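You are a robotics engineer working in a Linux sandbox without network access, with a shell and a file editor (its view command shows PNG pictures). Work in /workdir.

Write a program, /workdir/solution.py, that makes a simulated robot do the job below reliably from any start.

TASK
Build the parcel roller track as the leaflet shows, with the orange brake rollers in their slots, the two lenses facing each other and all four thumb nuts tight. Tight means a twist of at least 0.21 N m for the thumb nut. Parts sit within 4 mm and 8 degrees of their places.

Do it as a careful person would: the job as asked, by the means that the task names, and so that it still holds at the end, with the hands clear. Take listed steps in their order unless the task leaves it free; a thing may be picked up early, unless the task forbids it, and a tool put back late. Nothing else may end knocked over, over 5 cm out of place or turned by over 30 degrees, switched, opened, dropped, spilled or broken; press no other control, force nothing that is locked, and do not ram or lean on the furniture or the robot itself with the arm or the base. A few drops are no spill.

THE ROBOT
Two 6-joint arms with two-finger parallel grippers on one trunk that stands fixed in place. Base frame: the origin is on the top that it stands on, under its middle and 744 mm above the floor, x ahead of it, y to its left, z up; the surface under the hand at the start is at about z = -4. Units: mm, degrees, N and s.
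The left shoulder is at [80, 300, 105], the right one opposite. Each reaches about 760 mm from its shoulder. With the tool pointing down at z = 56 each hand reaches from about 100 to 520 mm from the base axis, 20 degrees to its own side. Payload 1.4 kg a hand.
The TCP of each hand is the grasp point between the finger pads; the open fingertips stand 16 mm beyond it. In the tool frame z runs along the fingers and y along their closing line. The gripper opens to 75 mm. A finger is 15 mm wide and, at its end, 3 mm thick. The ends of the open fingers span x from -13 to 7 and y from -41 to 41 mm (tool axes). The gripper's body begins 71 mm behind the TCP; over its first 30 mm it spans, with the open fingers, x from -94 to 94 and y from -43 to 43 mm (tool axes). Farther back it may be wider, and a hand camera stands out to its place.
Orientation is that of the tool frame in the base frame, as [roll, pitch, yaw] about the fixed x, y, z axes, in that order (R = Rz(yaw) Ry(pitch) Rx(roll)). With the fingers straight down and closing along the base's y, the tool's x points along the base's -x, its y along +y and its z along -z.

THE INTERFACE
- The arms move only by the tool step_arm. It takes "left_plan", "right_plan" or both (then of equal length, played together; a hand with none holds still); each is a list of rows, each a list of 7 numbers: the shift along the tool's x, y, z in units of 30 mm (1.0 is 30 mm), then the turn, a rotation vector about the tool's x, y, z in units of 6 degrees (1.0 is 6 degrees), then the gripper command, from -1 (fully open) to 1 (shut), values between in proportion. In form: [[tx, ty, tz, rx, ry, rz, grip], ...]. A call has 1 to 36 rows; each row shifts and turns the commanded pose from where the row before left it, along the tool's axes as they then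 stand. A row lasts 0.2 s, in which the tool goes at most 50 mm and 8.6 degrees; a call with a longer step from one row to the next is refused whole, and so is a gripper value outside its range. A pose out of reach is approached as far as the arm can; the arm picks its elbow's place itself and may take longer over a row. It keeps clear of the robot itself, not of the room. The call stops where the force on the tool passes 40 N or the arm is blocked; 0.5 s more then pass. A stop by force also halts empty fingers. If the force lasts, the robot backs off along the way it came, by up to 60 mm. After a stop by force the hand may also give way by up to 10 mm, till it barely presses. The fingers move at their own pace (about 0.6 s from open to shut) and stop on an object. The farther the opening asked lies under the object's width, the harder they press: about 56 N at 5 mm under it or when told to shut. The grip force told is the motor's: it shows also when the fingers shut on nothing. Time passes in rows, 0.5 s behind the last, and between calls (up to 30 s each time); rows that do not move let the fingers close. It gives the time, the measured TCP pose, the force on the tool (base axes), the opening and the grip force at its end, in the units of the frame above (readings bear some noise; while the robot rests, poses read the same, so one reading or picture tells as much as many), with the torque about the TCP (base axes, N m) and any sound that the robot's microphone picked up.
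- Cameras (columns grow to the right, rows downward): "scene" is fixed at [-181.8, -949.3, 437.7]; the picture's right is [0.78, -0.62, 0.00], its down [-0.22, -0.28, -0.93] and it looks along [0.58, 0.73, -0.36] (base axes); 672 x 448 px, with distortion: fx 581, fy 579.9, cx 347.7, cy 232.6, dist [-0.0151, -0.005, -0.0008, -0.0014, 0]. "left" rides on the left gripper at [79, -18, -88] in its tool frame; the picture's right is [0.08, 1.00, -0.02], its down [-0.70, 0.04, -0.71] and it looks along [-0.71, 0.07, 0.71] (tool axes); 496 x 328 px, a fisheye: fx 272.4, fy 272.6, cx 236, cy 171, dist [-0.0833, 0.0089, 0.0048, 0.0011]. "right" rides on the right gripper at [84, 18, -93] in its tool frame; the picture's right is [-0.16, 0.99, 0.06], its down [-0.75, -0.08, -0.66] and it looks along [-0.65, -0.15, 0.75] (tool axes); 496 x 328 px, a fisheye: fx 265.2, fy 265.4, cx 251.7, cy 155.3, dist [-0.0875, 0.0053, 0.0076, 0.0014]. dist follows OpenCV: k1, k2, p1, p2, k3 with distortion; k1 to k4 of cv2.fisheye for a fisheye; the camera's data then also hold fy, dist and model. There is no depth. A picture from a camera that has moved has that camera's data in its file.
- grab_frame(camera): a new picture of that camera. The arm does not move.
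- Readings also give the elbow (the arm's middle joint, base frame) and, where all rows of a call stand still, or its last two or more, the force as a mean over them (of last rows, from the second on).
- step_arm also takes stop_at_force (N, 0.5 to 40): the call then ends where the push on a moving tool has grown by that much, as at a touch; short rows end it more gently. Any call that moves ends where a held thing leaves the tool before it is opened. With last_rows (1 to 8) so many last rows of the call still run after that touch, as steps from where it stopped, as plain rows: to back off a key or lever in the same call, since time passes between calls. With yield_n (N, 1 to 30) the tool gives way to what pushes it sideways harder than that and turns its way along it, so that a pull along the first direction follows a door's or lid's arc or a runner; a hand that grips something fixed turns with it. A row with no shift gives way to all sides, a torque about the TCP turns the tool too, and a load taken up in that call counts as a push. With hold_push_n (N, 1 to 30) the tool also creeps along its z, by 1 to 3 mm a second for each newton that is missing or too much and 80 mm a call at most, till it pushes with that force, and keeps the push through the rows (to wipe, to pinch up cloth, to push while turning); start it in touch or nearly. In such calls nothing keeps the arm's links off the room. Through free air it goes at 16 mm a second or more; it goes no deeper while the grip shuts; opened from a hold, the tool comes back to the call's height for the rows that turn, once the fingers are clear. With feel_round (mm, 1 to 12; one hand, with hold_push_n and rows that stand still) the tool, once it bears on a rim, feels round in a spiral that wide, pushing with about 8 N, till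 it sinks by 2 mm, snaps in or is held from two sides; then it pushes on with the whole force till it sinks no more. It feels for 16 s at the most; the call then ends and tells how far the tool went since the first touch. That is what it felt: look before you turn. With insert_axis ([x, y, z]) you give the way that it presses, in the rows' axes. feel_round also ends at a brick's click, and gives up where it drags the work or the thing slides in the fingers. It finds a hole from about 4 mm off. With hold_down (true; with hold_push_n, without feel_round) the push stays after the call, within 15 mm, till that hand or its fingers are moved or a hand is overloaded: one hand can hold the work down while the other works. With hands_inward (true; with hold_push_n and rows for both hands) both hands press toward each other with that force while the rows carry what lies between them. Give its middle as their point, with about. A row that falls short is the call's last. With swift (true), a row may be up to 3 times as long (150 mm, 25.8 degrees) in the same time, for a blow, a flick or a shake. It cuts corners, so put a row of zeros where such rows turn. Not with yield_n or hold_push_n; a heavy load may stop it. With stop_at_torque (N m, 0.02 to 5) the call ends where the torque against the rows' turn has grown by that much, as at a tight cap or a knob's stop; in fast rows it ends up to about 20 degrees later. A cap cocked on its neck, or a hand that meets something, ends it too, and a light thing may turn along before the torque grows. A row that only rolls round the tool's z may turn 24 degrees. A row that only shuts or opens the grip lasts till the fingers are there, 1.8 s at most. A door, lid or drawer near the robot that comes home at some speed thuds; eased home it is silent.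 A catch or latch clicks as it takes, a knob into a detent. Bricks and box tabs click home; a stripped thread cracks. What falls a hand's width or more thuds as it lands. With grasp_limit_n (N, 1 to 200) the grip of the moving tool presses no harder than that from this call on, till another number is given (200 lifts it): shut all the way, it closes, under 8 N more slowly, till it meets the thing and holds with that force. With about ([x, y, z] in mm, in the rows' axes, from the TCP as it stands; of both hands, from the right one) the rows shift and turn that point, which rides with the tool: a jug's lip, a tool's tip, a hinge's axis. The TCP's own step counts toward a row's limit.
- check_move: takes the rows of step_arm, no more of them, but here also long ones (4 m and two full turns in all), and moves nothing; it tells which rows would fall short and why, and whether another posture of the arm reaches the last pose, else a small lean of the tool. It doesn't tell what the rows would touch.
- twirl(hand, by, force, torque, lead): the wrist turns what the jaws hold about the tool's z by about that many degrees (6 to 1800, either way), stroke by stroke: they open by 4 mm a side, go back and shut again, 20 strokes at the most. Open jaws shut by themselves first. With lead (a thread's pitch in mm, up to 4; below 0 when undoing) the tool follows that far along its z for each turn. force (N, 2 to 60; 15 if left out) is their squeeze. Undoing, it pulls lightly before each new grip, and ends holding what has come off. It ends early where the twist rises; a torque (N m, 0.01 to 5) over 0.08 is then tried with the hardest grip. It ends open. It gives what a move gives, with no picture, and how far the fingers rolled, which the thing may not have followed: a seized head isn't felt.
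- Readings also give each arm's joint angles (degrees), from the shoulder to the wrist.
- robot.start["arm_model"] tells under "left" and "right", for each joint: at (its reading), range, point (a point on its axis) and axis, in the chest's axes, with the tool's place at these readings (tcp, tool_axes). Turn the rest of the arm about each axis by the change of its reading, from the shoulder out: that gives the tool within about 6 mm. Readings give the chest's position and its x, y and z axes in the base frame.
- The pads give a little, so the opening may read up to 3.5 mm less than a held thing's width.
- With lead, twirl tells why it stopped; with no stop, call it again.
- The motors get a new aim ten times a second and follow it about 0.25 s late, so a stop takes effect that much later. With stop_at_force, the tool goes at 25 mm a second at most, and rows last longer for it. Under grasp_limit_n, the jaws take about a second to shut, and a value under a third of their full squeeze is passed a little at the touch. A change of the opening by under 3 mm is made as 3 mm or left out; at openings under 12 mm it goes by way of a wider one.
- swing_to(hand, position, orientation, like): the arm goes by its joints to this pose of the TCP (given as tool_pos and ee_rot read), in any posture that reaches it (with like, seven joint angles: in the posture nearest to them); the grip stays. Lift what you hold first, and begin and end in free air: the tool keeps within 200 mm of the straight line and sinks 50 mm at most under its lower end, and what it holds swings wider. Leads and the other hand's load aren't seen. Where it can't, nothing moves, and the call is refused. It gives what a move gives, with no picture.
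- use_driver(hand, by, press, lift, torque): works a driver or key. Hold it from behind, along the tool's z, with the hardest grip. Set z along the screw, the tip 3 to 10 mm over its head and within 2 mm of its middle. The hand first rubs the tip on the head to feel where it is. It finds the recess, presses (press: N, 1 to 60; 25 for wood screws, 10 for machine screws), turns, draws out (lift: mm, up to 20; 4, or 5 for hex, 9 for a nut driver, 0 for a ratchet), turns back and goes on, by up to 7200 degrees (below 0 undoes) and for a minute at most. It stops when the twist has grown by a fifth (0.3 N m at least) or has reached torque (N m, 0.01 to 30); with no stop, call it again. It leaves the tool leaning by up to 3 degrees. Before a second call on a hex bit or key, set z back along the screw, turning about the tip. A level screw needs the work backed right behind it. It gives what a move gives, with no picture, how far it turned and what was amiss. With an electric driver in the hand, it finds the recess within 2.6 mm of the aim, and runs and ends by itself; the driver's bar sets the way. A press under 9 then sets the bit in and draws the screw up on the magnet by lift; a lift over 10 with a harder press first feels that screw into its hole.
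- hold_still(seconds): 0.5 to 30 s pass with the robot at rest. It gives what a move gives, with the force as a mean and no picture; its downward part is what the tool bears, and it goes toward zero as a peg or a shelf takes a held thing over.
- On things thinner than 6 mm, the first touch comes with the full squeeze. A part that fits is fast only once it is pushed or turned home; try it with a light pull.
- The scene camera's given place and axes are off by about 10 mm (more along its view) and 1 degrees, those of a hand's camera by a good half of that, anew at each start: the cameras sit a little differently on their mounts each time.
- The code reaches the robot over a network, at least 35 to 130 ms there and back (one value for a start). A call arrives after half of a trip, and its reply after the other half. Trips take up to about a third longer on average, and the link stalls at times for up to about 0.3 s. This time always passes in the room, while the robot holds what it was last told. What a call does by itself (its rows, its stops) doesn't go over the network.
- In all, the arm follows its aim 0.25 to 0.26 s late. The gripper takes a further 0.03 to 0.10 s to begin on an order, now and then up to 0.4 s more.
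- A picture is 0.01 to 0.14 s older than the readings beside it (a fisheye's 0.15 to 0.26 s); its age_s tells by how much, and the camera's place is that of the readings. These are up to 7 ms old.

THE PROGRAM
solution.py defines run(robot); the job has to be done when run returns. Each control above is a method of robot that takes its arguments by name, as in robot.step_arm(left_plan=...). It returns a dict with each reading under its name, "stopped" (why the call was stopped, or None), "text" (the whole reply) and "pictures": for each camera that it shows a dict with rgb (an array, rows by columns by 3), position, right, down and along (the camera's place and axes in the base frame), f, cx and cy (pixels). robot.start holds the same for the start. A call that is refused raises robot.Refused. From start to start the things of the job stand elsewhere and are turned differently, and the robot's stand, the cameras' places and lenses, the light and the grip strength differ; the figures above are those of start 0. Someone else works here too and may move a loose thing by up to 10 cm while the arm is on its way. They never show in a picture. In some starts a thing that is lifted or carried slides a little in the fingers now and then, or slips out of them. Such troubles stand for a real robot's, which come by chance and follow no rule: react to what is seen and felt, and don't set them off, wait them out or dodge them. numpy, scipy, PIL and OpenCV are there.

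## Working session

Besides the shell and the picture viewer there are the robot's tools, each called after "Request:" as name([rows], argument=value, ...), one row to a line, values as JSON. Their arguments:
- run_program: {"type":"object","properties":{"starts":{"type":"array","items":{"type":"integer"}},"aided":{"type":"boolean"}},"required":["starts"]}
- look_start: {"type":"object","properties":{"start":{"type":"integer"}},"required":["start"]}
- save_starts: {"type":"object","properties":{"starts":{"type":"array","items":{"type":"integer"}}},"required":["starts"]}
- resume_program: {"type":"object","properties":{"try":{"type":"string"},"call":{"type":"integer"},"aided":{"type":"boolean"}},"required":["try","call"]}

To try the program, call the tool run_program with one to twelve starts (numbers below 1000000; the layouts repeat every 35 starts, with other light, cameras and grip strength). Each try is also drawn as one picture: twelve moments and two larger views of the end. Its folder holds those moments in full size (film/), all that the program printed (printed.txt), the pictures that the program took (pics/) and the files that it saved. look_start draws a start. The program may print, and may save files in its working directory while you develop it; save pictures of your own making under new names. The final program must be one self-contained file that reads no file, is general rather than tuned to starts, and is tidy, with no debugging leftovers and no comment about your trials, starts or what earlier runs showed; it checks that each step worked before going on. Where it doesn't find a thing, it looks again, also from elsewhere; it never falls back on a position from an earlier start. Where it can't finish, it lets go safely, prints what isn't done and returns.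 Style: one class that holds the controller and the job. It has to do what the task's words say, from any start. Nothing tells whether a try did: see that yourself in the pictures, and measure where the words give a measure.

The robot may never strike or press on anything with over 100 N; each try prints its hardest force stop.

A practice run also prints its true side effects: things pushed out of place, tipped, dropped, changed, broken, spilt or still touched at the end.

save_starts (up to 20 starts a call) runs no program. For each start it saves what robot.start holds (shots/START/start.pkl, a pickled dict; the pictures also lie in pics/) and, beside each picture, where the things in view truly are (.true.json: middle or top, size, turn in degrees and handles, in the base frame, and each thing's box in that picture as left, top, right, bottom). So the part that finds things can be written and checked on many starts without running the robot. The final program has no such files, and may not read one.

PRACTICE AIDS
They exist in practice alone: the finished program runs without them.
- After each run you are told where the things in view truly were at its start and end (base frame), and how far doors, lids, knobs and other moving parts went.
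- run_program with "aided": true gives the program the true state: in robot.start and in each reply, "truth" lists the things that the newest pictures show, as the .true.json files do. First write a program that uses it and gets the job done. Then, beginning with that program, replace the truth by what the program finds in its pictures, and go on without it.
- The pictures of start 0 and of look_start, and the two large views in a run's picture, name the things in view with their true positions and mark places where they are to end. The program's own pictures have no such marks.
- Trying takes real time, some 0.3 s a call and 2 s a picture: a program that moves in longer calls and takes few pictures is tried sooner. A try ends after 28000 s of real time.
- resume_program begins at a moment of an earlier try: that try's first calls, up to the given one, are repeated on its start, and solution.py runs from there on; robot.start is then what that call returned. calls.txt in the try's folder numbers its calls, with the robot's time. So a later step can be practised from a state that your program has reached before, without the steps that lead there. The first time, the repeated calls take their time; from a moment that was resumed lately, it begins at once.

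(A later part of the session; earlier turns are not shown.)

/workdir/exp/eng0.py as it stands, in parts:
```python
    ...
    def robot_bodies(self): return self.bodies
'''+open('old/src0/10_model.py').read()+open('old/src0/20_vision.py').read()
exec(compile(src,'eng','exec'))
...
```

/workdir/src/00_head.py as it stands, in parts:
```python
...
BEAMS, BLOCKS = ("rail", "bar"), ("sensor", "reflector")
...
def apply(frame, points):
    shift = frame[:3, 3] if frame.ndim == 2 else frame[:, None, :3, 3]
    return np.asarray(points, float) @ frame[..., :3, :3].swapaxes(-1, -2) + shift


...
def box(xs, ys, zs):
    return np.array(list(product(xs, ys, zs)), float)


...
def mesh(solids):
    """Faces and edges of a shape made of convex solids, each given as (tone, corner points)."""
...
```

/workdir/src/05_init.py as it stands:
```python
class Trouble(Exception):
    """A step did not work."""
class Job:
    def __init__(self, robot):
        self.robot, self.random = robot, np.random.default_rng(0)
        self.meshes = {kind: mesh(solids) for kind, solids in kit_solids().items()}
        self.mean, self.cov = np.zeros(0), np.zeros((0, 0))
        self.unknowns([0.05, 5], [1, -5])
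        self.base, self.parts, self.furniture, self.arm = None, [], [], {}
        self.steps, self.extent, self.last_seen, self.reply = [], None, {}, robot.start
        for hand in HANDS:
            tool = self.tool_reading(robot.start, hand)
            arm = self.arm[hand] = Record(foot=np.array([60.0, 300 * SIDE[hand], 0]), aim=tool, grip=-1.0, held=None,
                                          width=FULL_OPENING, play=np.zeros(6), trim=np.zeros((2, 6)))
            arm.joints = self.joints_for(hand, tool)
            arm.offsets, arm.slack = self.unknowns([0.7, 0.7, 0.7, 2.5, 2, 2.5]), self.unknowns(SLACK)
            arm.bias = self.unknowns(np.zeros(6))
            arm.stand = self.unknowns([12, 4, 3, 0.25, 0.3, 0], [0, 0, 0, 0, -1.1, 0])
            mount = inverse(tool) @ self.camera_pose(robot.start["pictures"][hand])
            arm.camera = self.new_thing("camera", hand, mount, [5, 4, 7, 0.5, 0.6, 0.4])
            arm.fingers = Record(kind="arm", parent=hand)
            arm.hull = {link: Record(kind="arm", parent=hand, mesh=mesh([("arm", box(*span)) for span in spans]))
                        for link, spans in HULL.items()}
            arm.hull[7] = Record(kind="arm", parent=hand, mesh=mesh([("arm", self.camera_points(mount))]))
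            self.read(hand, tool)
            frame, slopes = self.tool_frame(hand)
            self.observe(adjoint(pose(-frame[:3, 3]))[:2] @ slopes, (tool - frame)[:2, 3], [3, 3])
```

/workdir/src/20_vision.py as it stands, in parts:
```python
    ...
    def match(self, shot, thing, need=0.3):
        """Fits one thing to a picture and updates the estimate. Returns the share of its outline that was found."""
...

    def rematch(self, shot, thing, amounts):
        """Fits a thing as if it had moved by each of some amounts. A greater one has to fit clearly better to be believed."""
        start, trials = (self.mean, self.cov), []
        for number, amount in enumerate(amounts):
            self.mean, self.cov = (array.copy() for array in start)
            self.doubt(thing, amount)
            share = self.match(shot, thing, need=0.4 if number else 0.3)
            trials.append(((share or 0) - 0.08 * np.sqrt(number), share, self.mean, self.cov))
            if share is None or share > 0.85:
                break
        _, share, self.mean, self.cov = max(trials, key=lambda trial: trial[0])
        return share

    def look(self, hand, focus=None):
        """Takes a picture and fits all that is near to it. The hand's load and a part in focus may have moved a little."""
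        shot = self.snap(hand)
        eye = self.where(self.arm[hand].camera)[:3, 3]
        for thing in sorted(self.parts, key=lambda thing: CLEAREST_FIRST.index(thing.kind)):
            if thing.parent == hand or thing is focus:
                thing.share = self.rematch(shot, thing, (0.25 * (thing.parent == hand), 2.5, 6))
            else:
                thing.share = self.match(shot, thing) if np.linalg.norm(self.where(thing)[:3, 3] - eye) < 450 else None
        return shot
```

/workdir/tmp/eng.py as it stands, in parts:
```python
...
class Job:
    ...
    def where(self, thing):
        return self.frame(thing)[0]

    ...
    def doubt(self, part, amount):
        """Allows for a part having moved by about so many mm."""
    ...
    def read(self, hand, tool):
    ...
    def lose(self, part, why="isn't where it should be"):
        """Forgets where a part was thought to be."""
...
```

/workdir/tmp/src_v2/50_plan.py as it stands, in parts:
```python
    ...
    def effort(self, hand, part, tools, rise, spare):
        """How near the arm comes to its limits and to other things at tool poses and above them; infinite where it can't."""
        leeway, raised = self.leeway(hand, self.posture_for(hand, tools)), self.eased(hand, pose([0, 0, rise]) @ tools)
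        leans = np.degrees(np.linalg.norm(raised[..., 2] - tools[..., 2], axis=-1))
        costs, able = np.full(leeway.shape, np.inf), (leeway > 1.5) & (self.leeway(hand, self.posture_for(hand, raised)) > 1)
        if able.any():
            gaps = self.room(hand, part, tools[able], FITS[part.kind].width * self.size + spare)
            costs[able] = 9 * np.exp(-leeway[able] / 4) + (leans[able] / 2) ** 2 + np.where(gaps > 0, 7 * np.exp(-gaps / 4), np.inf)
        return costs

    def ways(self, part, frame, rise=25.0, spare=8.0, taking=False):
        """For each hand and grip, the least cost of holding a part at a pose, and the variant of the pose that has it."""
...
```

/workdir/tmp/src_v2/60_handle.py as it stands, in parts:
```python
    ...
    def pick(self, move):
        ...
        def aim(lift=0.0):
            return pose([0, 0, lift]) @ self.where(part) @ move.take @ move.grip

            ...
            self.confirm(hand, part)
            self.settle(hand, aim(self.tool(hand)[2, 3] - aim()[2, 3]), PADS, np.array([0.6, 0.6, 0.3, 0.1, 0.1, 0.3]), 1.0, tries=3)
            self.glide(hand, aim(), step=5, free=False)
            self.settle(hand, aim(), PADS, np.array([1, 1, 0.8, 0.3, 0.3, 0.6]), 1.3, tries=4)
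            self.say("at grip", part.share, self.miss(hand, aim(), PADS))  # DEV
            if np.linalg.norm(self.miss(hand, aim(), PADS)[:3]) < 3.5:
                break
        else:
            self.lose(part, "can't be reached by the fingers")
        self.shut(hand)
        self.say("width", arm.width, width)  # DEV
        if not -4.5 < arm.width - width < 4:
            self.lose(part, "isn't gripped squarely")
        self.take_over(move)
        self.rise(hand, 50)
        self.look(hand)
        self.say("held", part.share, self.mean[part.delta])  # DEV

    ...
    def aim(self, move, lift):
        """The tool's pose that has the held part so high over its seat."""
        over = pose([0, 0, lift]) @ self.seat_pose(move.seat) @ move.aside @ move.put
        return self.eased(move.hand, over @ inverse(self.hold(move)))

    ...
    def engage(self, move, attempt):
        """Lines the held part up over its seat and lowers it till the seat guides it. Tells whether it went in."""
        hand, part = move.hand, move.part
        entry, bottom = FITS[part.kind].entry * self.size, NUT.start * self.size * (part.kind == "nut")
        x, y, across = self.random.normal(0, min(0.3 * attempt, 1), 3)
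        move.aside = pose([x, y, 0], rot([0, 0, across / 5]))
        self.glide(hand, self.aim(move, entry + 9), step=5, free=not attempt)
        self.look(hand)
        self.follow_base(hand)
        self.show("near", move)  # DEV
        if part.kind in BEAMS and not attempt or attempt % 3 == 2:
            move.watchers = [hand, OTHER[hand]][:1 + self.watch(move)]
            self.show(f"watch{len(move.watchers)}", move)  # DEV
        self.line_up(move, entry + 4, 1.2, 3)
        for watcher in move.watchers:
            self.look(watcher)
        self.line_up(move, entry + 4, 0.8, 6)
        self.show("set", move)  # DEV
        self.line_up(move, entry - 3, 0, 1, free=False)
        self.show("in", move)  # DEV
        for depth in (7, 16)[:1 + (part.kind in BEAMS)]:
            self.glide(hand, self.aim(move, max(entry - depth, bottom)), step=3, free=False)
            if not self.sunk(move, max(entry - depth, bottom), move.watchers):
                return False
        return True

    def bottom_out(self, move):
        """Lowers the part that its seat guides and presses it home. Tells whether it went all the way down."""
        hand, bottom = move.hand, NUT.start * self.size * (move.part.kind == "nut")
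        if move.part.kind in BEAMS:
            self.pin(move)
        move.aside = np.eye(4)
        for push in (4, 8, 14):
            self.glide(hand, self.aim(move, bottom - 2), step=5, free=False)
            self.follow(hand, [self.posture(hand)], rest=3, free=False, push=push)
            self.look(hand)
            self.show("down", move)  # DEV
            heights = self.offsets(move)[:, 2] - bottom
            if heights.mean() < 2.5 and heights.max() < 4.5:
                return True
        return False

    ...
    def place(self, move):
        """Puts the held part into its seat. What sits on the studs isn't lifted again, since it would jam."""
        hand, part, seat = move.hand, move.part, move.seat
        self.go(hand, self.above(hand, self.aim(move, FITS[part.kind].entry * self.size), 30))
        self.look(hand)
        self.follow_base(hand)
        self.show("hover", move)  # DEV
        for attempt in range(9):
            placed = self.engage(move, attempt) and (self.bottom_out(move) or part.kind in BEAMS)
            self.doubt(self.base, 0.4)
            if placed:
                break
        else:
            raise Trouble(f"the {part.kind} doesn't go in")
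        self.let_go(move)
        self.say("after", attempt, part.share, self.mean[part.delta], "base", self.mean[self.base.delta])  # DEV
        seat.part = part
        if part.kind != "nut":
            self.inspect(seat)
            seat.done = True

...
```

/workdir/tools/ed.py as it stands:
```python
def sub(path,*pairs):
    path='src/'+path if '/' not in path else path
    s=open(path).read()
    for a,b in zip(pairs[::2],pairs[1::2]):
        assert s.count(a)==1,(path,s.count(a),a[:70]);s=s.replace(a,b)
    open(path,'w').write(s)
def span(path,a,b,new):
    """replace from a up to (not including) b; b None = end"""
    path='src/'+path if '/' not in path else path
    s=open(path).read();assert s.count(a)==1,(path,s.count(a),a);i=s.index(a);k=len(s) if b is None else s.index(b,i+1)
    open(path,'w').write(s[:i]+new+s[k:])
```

```bash
cd /workdir; python3 - <<'E'
exec(open('tools/ed.py').read())
span('20_vision.py','    def rematch(','    def look(','''    def rematch(self, shot, thing, amounts):
        """Fits a thing as if it had moved by each of some amounts. The farther off, the better it has to fit to be believed."""
        start, trials = (self.mean, self.cov), []
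        corners = np.clip(box(*zip(thing.mesh.low, thing.mesh.high)), -50, 50)
        before = apply(self.where(thing), corners)
        for number, amount in enumerate(amounts):
            self.mean, self.cov = (array.copy() for array in start)
            self.doubt(thing, amount)
            share = self.match(shot, thing, need=0.4 if number else 0.3)
            moved = np.linalg.norm(apply(self.where(thing), corners) - before, axis=1).max()
            trials.append(((share or 0) - (number > 0) * min(0.07 + 0.012 * moved, 0.2), share, self.mean, self.cov))
            if share is None or share > 0.85:
                break
        _, share, self.mean, self.cov = max(trials, key=lambda trial: trial[0])
        return share

''')
sub('05_init.py','self.steps, self.extent, self.last_seen, self.reply = [], None, {}, robot.start','self.steps, self.snags, self.extent, self.last_seen, self.reply = [], [], None, {}, robot.start')
sub('50_plan.py','''np.inf)
        return costs
''','''np.inf)
        for snag in self.snags:
            costs += 8 * np.exp(-np.square((tools - snag) / [0.5, 0.5, 0.5, 30]).sum((-2, -1)))
        return costs
''','''infinite where it can't."""''','''infinite where it can't.

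        Poses like those at which a hand has snagged cost more.
        """''')
sub('60_handle.py','''        else:
            self.lose(part, "can't be reached''','''        else:
            self.snags.append(aim())
            self.lose(part, "can't be reached''','''        else:
            raise Trouble(f"the {part.kind} doesn't go in")''','''        else:
            self.snags.append(self.aim(move, 0))
            raise Trouble(f"the {part.kind} doesn't go in")''',
'if part.kind in BEAMS and not attempt or attempt % 3 == 2:','if part.kind in (*BEAMS, "stop") and not attempt or attempt % 3 == 2:',
'''        for push in (4, 8, 14):''','''        for push, tolerance in ((4, 2.5), (8, 3), (14, 4)):''',
'if heights.mean() < 2.5 and heights.max() < 4.5:','if heights.mean() < tolerance and heights.max() < tolerance + 2:')
E
awk '$1>=600 && $1<=745' runs/024_start111/say.txt | grep -v -E "wrench" | cut -c1-150 | tail -42;  awk '$1>=820 && $1<=884' runs/024_start113/say.txt | cut -c1-150
```

```text
600 stroke False 510.0 [-1.17  1.75  1.05  0.4   0.44 -0.58] 25.9
606   nut 0.76 6.26 [12.38  3.78  0.    0.    0.   -1.27]
610 stroke False 765.0 [-1.57  1.61  1.34  0.55  0.56 -0.33] 24.1
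616   nut 0.76 5.29 [12.52  3.68  0.    0.    0.   -1.29]
620 stroke False 1020.0 [-1.41  1.86  1.13  0.33  0.61 -0.64] 25.5
626   nut 0.78 4.34 [12.74  3.73  0.    0.    0.   -1.27]
630 stroke False 1275.0 [-1.69  2.48  2.65  0.61  0.15  0.02] 24.1
636   nut 0.8 3.64 [12.76  3.76  0.    0.    0.   -1.29]
640 stroke False 1530.0 [-1.92  2.12  1.77  0.24  0.48 -0.37] 25.5
646   nut 0.78 2.91 [12.83  3.8   0.    0.    0.   -1.3 ]
650 stroke False 1785.0 [-1.18  1.24  1.42  0.41  0.6  -0.36] 24.1
656   nut 0.68 2.18 [12.81  3.92  0.    0.    0.   -1.35]
660 stroke False 2040.0 [-1.75  1.3   1.85  0.33  0.48 -0.63] 24.1
666   nut 0.64 1.43 [12.75  3.82  0.    0.    0.   -1.32]
681   nut 0.73 1.01 [12.74  4.01  0.    0.    0.   -1.29]
682 == nut left 2.09 [ 0.  0. -1.] [-0.    0.   21.36] [441.7  409.96] to [-156.  -69.] True t 1493.5
692 at grip 0.83 [ 0.28 -0.19  0.98  0.26 -0.24  0.04]
693 width 24.4 25.9
695 held 0.74 [-0.08  0.02 -0.35  0.19  0.29 -0.01]
698 hover [-0.2 -2.9 42.2 -0.1 -2.9 42.5] sd 0.7 sh [0.79 0.46] [-0.4  0.1 -0.5  0.4 -0.3  0. ] [-0.  -0.1 -0. ] [0.1, -0.8, -0.7]
700 near [-0.9  1.4 22.5 -0.9  1.4 22.5] sd 0.7 sh [0.74 0.45] [-0.3  0.1 -0.5  0.4 -0.6 -0. ] [-0.  -0.1 -0. ] [0.5, 0.1, 0.1]
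703 set [ 0.8  0.3 19.4 -0.6  0.5 19.1] sd 0.8 sh [0.69 0.45] [-0.4  0.1 -0.4  0.4 -0.5 -0. ] [-0.  -0.1 -0. ] [0.0, -0.2, 0.2]
704 in [-2.   1.1 13.7  2.3  1.2 13.1] sd 1.1 sh [0.69 0.45] [-0.4  0.1 -0.4  0.4 -0.5 -0. ] [-0.  -0.1 -0. ] [0.6, -1.3, 2.8]
706 sunk7 [ 2.5  1.2 13.3  2.5  1.2 13.3] sd 0.7 sh [0.75 0.45] [-0.6  0.2 -0.2  0.5 -0.5  0. ] [-0.1 -0.1 -0. ] [-0.5, 0.4, 3.7]
708 sunk7 [ 2.6  1.4 13.4  2.4  1.4 13.3] sd 0.7 sh [0.73 0.45] [-0.7  0.2 -0.1  0.7 -0.6 -0. ] [-0.1 -0.  -0. ] [0.6, 0.4, 4.8]
710 near [ 0.2 -0.6 22.5  0.2 -0.6 22.7] sd 0.7 sh [0.79 0.47] [-0.5  0.2 -0.2  0.6 -0.9 -0. ] [-0.1 -0.  -0. ] [-0.6, -0.2, -0.9]
713 set [ 0.4  0.7 18.2  0.5  0.7 17.9] sd 0.8 sh [0.77 0.42] [-0.6  0.2 -0.1  0.7 -0.8 -0.1] [-0.1 -0.  -0. ] [-0.3, -0.6, 0.0]
714 in [-3.4  1.1 14.1  1.1  1.3 13.6] sd 1.1 sh [0.77 0.42] [-0.6  0.2 -0.1  0.7 -0.8 -0.1] [-0.1 -0.  -0. ] [-0.8, 0.3, 4.0]
716 sunk7 [-0.   0.9 13.2 -0.1  0.9 13.3] sd 0.7 sh [0.79 0.47] [-0.6  0.2 -0.1  0.7 -0.8 -0.1] [-0.1 -0.  -0. ] [-0.1, -0.5, 5.8]
718 sunk7 [ 0.7  1.2 13.7 -0.6  1.3 13.3] sd 0.7 sh [0.72 0.46] [-0.6  0.2 -0.   0.7 -1.  -0.1] [-0.1 -0.  -0. ] [0.1, -0.3, 5.5]
720 near [ 0.5 -0.8 22.1  0.6 -0.8 22.2] sd 0.7 sh [0.73 0.4 ] [-0.5  0.2 -0.2  0.6 -1.3 -0. ] [-0.1 -0.  -0. ] [0.7, -0.3, -1.1]
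723 watch2 [ 0.7 -0.1 23.1  0.8 -0.1 23.3] sd 0.6 sh [0.64 0.5 ] [-1.1  0.1  0.4  0.6 -1.4 -0. ] [ 0.3 -0.3  0. ] [-0.6, -0.1, -1.2]
728 set [ 1.3 -0.2 18.6  0.2 -0.1 18.4] sd 0.7 sh [0.64 0.48] [-1.1  0.   0.6  0.5 -1.2 -0. ] [ 0.4 -0.5  0. ] [-0.5, 0.0, -0.6]
729 in [-1.8 -0.  14.7  2.6  0.1 14.3] sd 1.1 sh [0.64 0.48] [-1.1  0.   0.6  0.5 -1.2 -0. ] [ 0.4 -0.5  0. ] [0.9, -0.9, 3.0]
732 sunk7 [ 0.2 -0.8  7.6  0.3 -0.8  7.5] sd 0.6 sh [0.6  0.44] [-1.4  0.   0.7  0.6 -1.1 -0.1] [ 0.4 -0.4  0. ] [-2.2, -2.3, 0.9]
735 down [ 0.3 -1.   7.5  0.3 -1.   7.6] sd 0.6 sh [0.72 0.49] [-1.5  0.   0.8  0.6 -1.  -0. ] [ 0.4 -0.4  0. ] [-1.3, 0.0, 2.4]
738 after 2 0.75 [1.02 0.19 0.85 0.32 0.64 0.16] base [12.29  3.23  0.    0.    0.   -1.07]
738 == strokes left [-0.21  0.   -0.98] [-180. -440.]
820 hover [-0.1  0.6 44.6 -0.   0.6 44.4] sd 0.7 sh [0.69 0.46] [-0.2  0.4  0.1  0.5  0.2 -0. ] [-0.  0.  0.] [-0.9, 0.6, -1.0]
822 near [ 1.1 -0.1 24.4  1.  -0.1 24.4] sd 0.7 sh [0.73 0.43] [-0.1  0.3  0.1  0.5 -0.  -0. ] [-0.  0. -0.] [0.9, -0.2, -0.2]
824 set [-0.2 -0.1 20.1  0.2 -0.1 19.8] sd 0.7 sh [0.72 0.45] [-0.2  0.4  0.2  0.5  0.3 -0. ] [-0.   0.1  0. ] [-0.7, 0.1, -0.6]
825 in [-3.7 -0.8 15.2 -0.5 -0.6 14.8] sd 1.0 sh [0.72 0.45] [-0.2  0.4  0.2  0.5  0.3 -0. ] [-0.   0.1  0. ] [-0.2, -0.3, 1.8]
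827 sunk9 [-1.2 -1.4 15.4 -1.3 -1.4 15.3] sd 0.7 sh [0.65 0.37] [-0.2  0.4  0.2  0.4  0.3 -0.1] [-0.   0.1  0. ] [-0.9, -0.3, 3.3]
829 sunk9 [-0.1 -1.8 16.1 -1.4 -2.  15.8] sd 0.7 sh [0.63 0.44] [-0.2  0.4  0.2  0.4  0.3 -0. ] [-0.   0.1  0. ] [-0.8, 0.3, 2.7]
831 near [ 2.7 -0.9 24.4  3.1 -0.8 24.4] sd 0.7 sh [0.68 0.55] [-0.3  0.3  0.2  0.3  0.3 -0. ] [-0.   0.1  0. ] [-1.1, -1.1, -1.2]
834 set [-1.   0.2 19.4  0.5  0.3 19.5] sd 0.8 sh [0.73 0.43] [-0.3  0.3  0.3  0.3  0.3 -0. ] [-0.   0.1  0. ] [-0.3, 0.7, -0.7]
835 in [-0.6 -0.3 12.9  0.5 -0.2 12.7] sd 0.9 sh [0.73 0.43] [-0.3  0.3  0.3  0.3  0.3 -0. ] [-0.   0.1  0. ] [-0.2, -0.5, -0.9]
837 sunk9 [-0.3 -0.4  9.9 -0.7 -0.4  9.8] sd 0.7 sh [0.71 0.33] [-0.5  0.3  0.3  0.2  0.2 -0.1] [-0.   0.1  0. ] [1.2, 1.6, 0.8]
840 down [-0.2 -0.4 10.2 -0.5 -0.4 10. ] sd 0.7 sh [0.64 0.39] [-0.5  0.3  0.4  0.1  0.4 -0.1] [-0.   0.1  0. ] [0.3, 2.6, 3.2]
843 down [-0.2 -0.5 10.1 -0.5 -0.5  9.9] sd 0.7 sh [0.63 0.43] [-0.6  0.3  0.4  0.   0.5 -0.1] [-0.   0.1  0. ] [0.1, 2.4, 3.2]
846 down [-0.3 -0.7 10.6 -0.5 -0.7 10.3] sd 0.7 sh [0.65 0.46] [-0.7  0.3  0.5 -0.   0.6 -0.1] [-0.1  0.1  0. ] [0.4, 3.8, 2.3]
848 near [ 2.2  0.2 25.5  2.2  0.2 25.6] sd 0.7 sh [0.62 0.51] [-0.7  0.3  0.6 -0.1  0.6 -0.2] [-0.1  0.1  0. ] [0.1, 0.7, -0.2]
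852 watch2 [ 1.8  0.2 25.6  1.7  0.2 25.7] sd 0.7 sh [0.   0.57] [-0.7  0.3  0.6 -0.1  0.6 -0.2] [-0.1  0.1  0. ] [0.6, -0.7, -0.7]
856 set [-0.   0.2 18.2  0.7  0.2 18. ] sd 0.7 sh [0.   0.58] [-0.7  0.3  0.6 -0.   0.9 -0.2] [-0.1  0.1  0. ] [-0.3, -0.2, -0.4]
857 in [-1.8  0.6 13.6  1.5  0.8 13.4] sd 1.0 sh [0.   0.58] [-0.7  0.3  0.6 -0.   0.9 -0.2] [-0.1  0.1  0. ] [0.6, -0.2, -1.4]
860 sunk9 [-0.6 -0.6 10.2  0.6 -0.5 10. ] sd 0.5 sh [1.   0.56] [-0.9  0.4  0.6  0.   1.  -0.2] [ 0.   0.2 -0. ] [2.1, 0.9, 0.3]
863 down [-0.6 -0.6 10.   0.5 -0.5  9.9] sd 0.5 sh [0.7  0.44] [-0.8  0.4  0.6  0.1  0.9 -0.2] [ 0.   0.2 -0. ] [0.7, 1.3, 3.0]
866 down [-0.6 -0.7 10.   0.5 -0.6  9.8] sd 0.5 sh [0.69 0.43] [-0.8  0.4  0.6  0.2  1.  -0.1] [ 0.   0.3 -0. ] [0.4, 2.0, 4.3]
869 down [-0.6 -0.7 10.   0.5 -0.6  9.8] sd 0.5 sh [0.68 0.41] [-0.8  0.4  0.6  0.3  1.2 -0.1] [ 0.   0.3 -0. ] [0.3, 1.1, 2.9]
871 near [ 0.5 -0.3 25.9  0.7 -0.3 26.2] sd 0.6 sh [0.64 0.48] [-0.8  0.4  0.6  0.5  0.7 -0.1] [ 0.   0.3 -0. ] [-0.5, -1.1, -0.9]
874 set [-1.7 -0.6 20.9 -0.6 -0.5 20.8] sd 0.6 sh [0.   0.57] [-0.7  0.4  0.5  0.5  0.9  0. ] [ 0.   0.3 -0. ] [-1.2, 0.4, -0.6]
875 in [-3.1  0.  13.5  0.4  0.3 13.3] sd 0.9 sh [0.   0.57] [-0.7  0.4  0.5  0.5  0.9  0. ] [ 0.   0.3 -0. ] [-1.2, -0.3, -0.6]
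878 sunk9 [-0.7 -0.7 10.   0.9 -0.6  9.8] sd 0.5 sh [1.   0.57] [-0.8  0.4  0.6  0.5  0.8 -0. ] [0.2 0.2 0. ] [3.1, 1.9, 1.8]
881 down [-0.4 -0.6  9.6  1.  -0.4  9.6] sd 0.5 sh [0.7  0.39] [-0.8  0.5  0.6  0.6  0.7 -0. ] [0.2 0.2 0. ] [1.2, 0.7, 2.4]
884 after 3 0.64 [-0.32 -0.19  1.03 -0.53  0.04  0.06] base [-1.33 -0.9   0.    0.    0.   -1.18]
884 == strokes right [-0.1   0.   -0.99] [-125. -370.]
```

```bash
cd /workdir; wc src/*; cat build.py; free -m; ls runs | tail -20
```

```text
   253   2002  14326 src/00_head.py
    31    169   1823 src/05_init.py
   160    959   8308 src/10_model.py
   304   2212  19277 src/20_vision.py
   198   1466  12752 src/30_motion.py
   328   2030  18272 src/40_survey.py
   127    968   7987 src/50_plan.py
   309   1710  16103 src/60_handle.py
    68    314   3194 src/70_job.py
  1778  11830 102042 total
import sys,glob,zlib,base64
s=''.join(open(f).read() for f in sorted(glob.glob('src/*.py')))
if sys.argv[1]=='final': s=''.join(l for l in s.splitlines(True) if not l.rstrip().endswith('# DEV'))
else: s+=''.join('\nimport io,zlib,base64\nCP=io.BytesIO(zlib.decompress(base64.b64decode(%r)))\n'%base64.b64encode(zlib.compress(open(n,'rb').read())) for n in sys.argv[1:] if n.endswith('.pkl'))+''.join(open(f'dev/{n}.py').read() for n in ['common']+sys.argv[1:] if not n.endswith('.pkl'))
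compile(s,'solution.py','exec');open('solution.py','w').write(s)
               total        used        free      shared  buff/cache   available
Mem:            3984         358        3633          13         221        3626
Swap:              0           0           0
022_start16
022_start4
023_start1
023_start16
023_start2
023_start3
023_start5
023_start7
024_start105
024_start106
024_start107
024_start108
024_start109
024_start110
024_start111
024_start112
024_start113
024_start114
024_start116
024_start117
```

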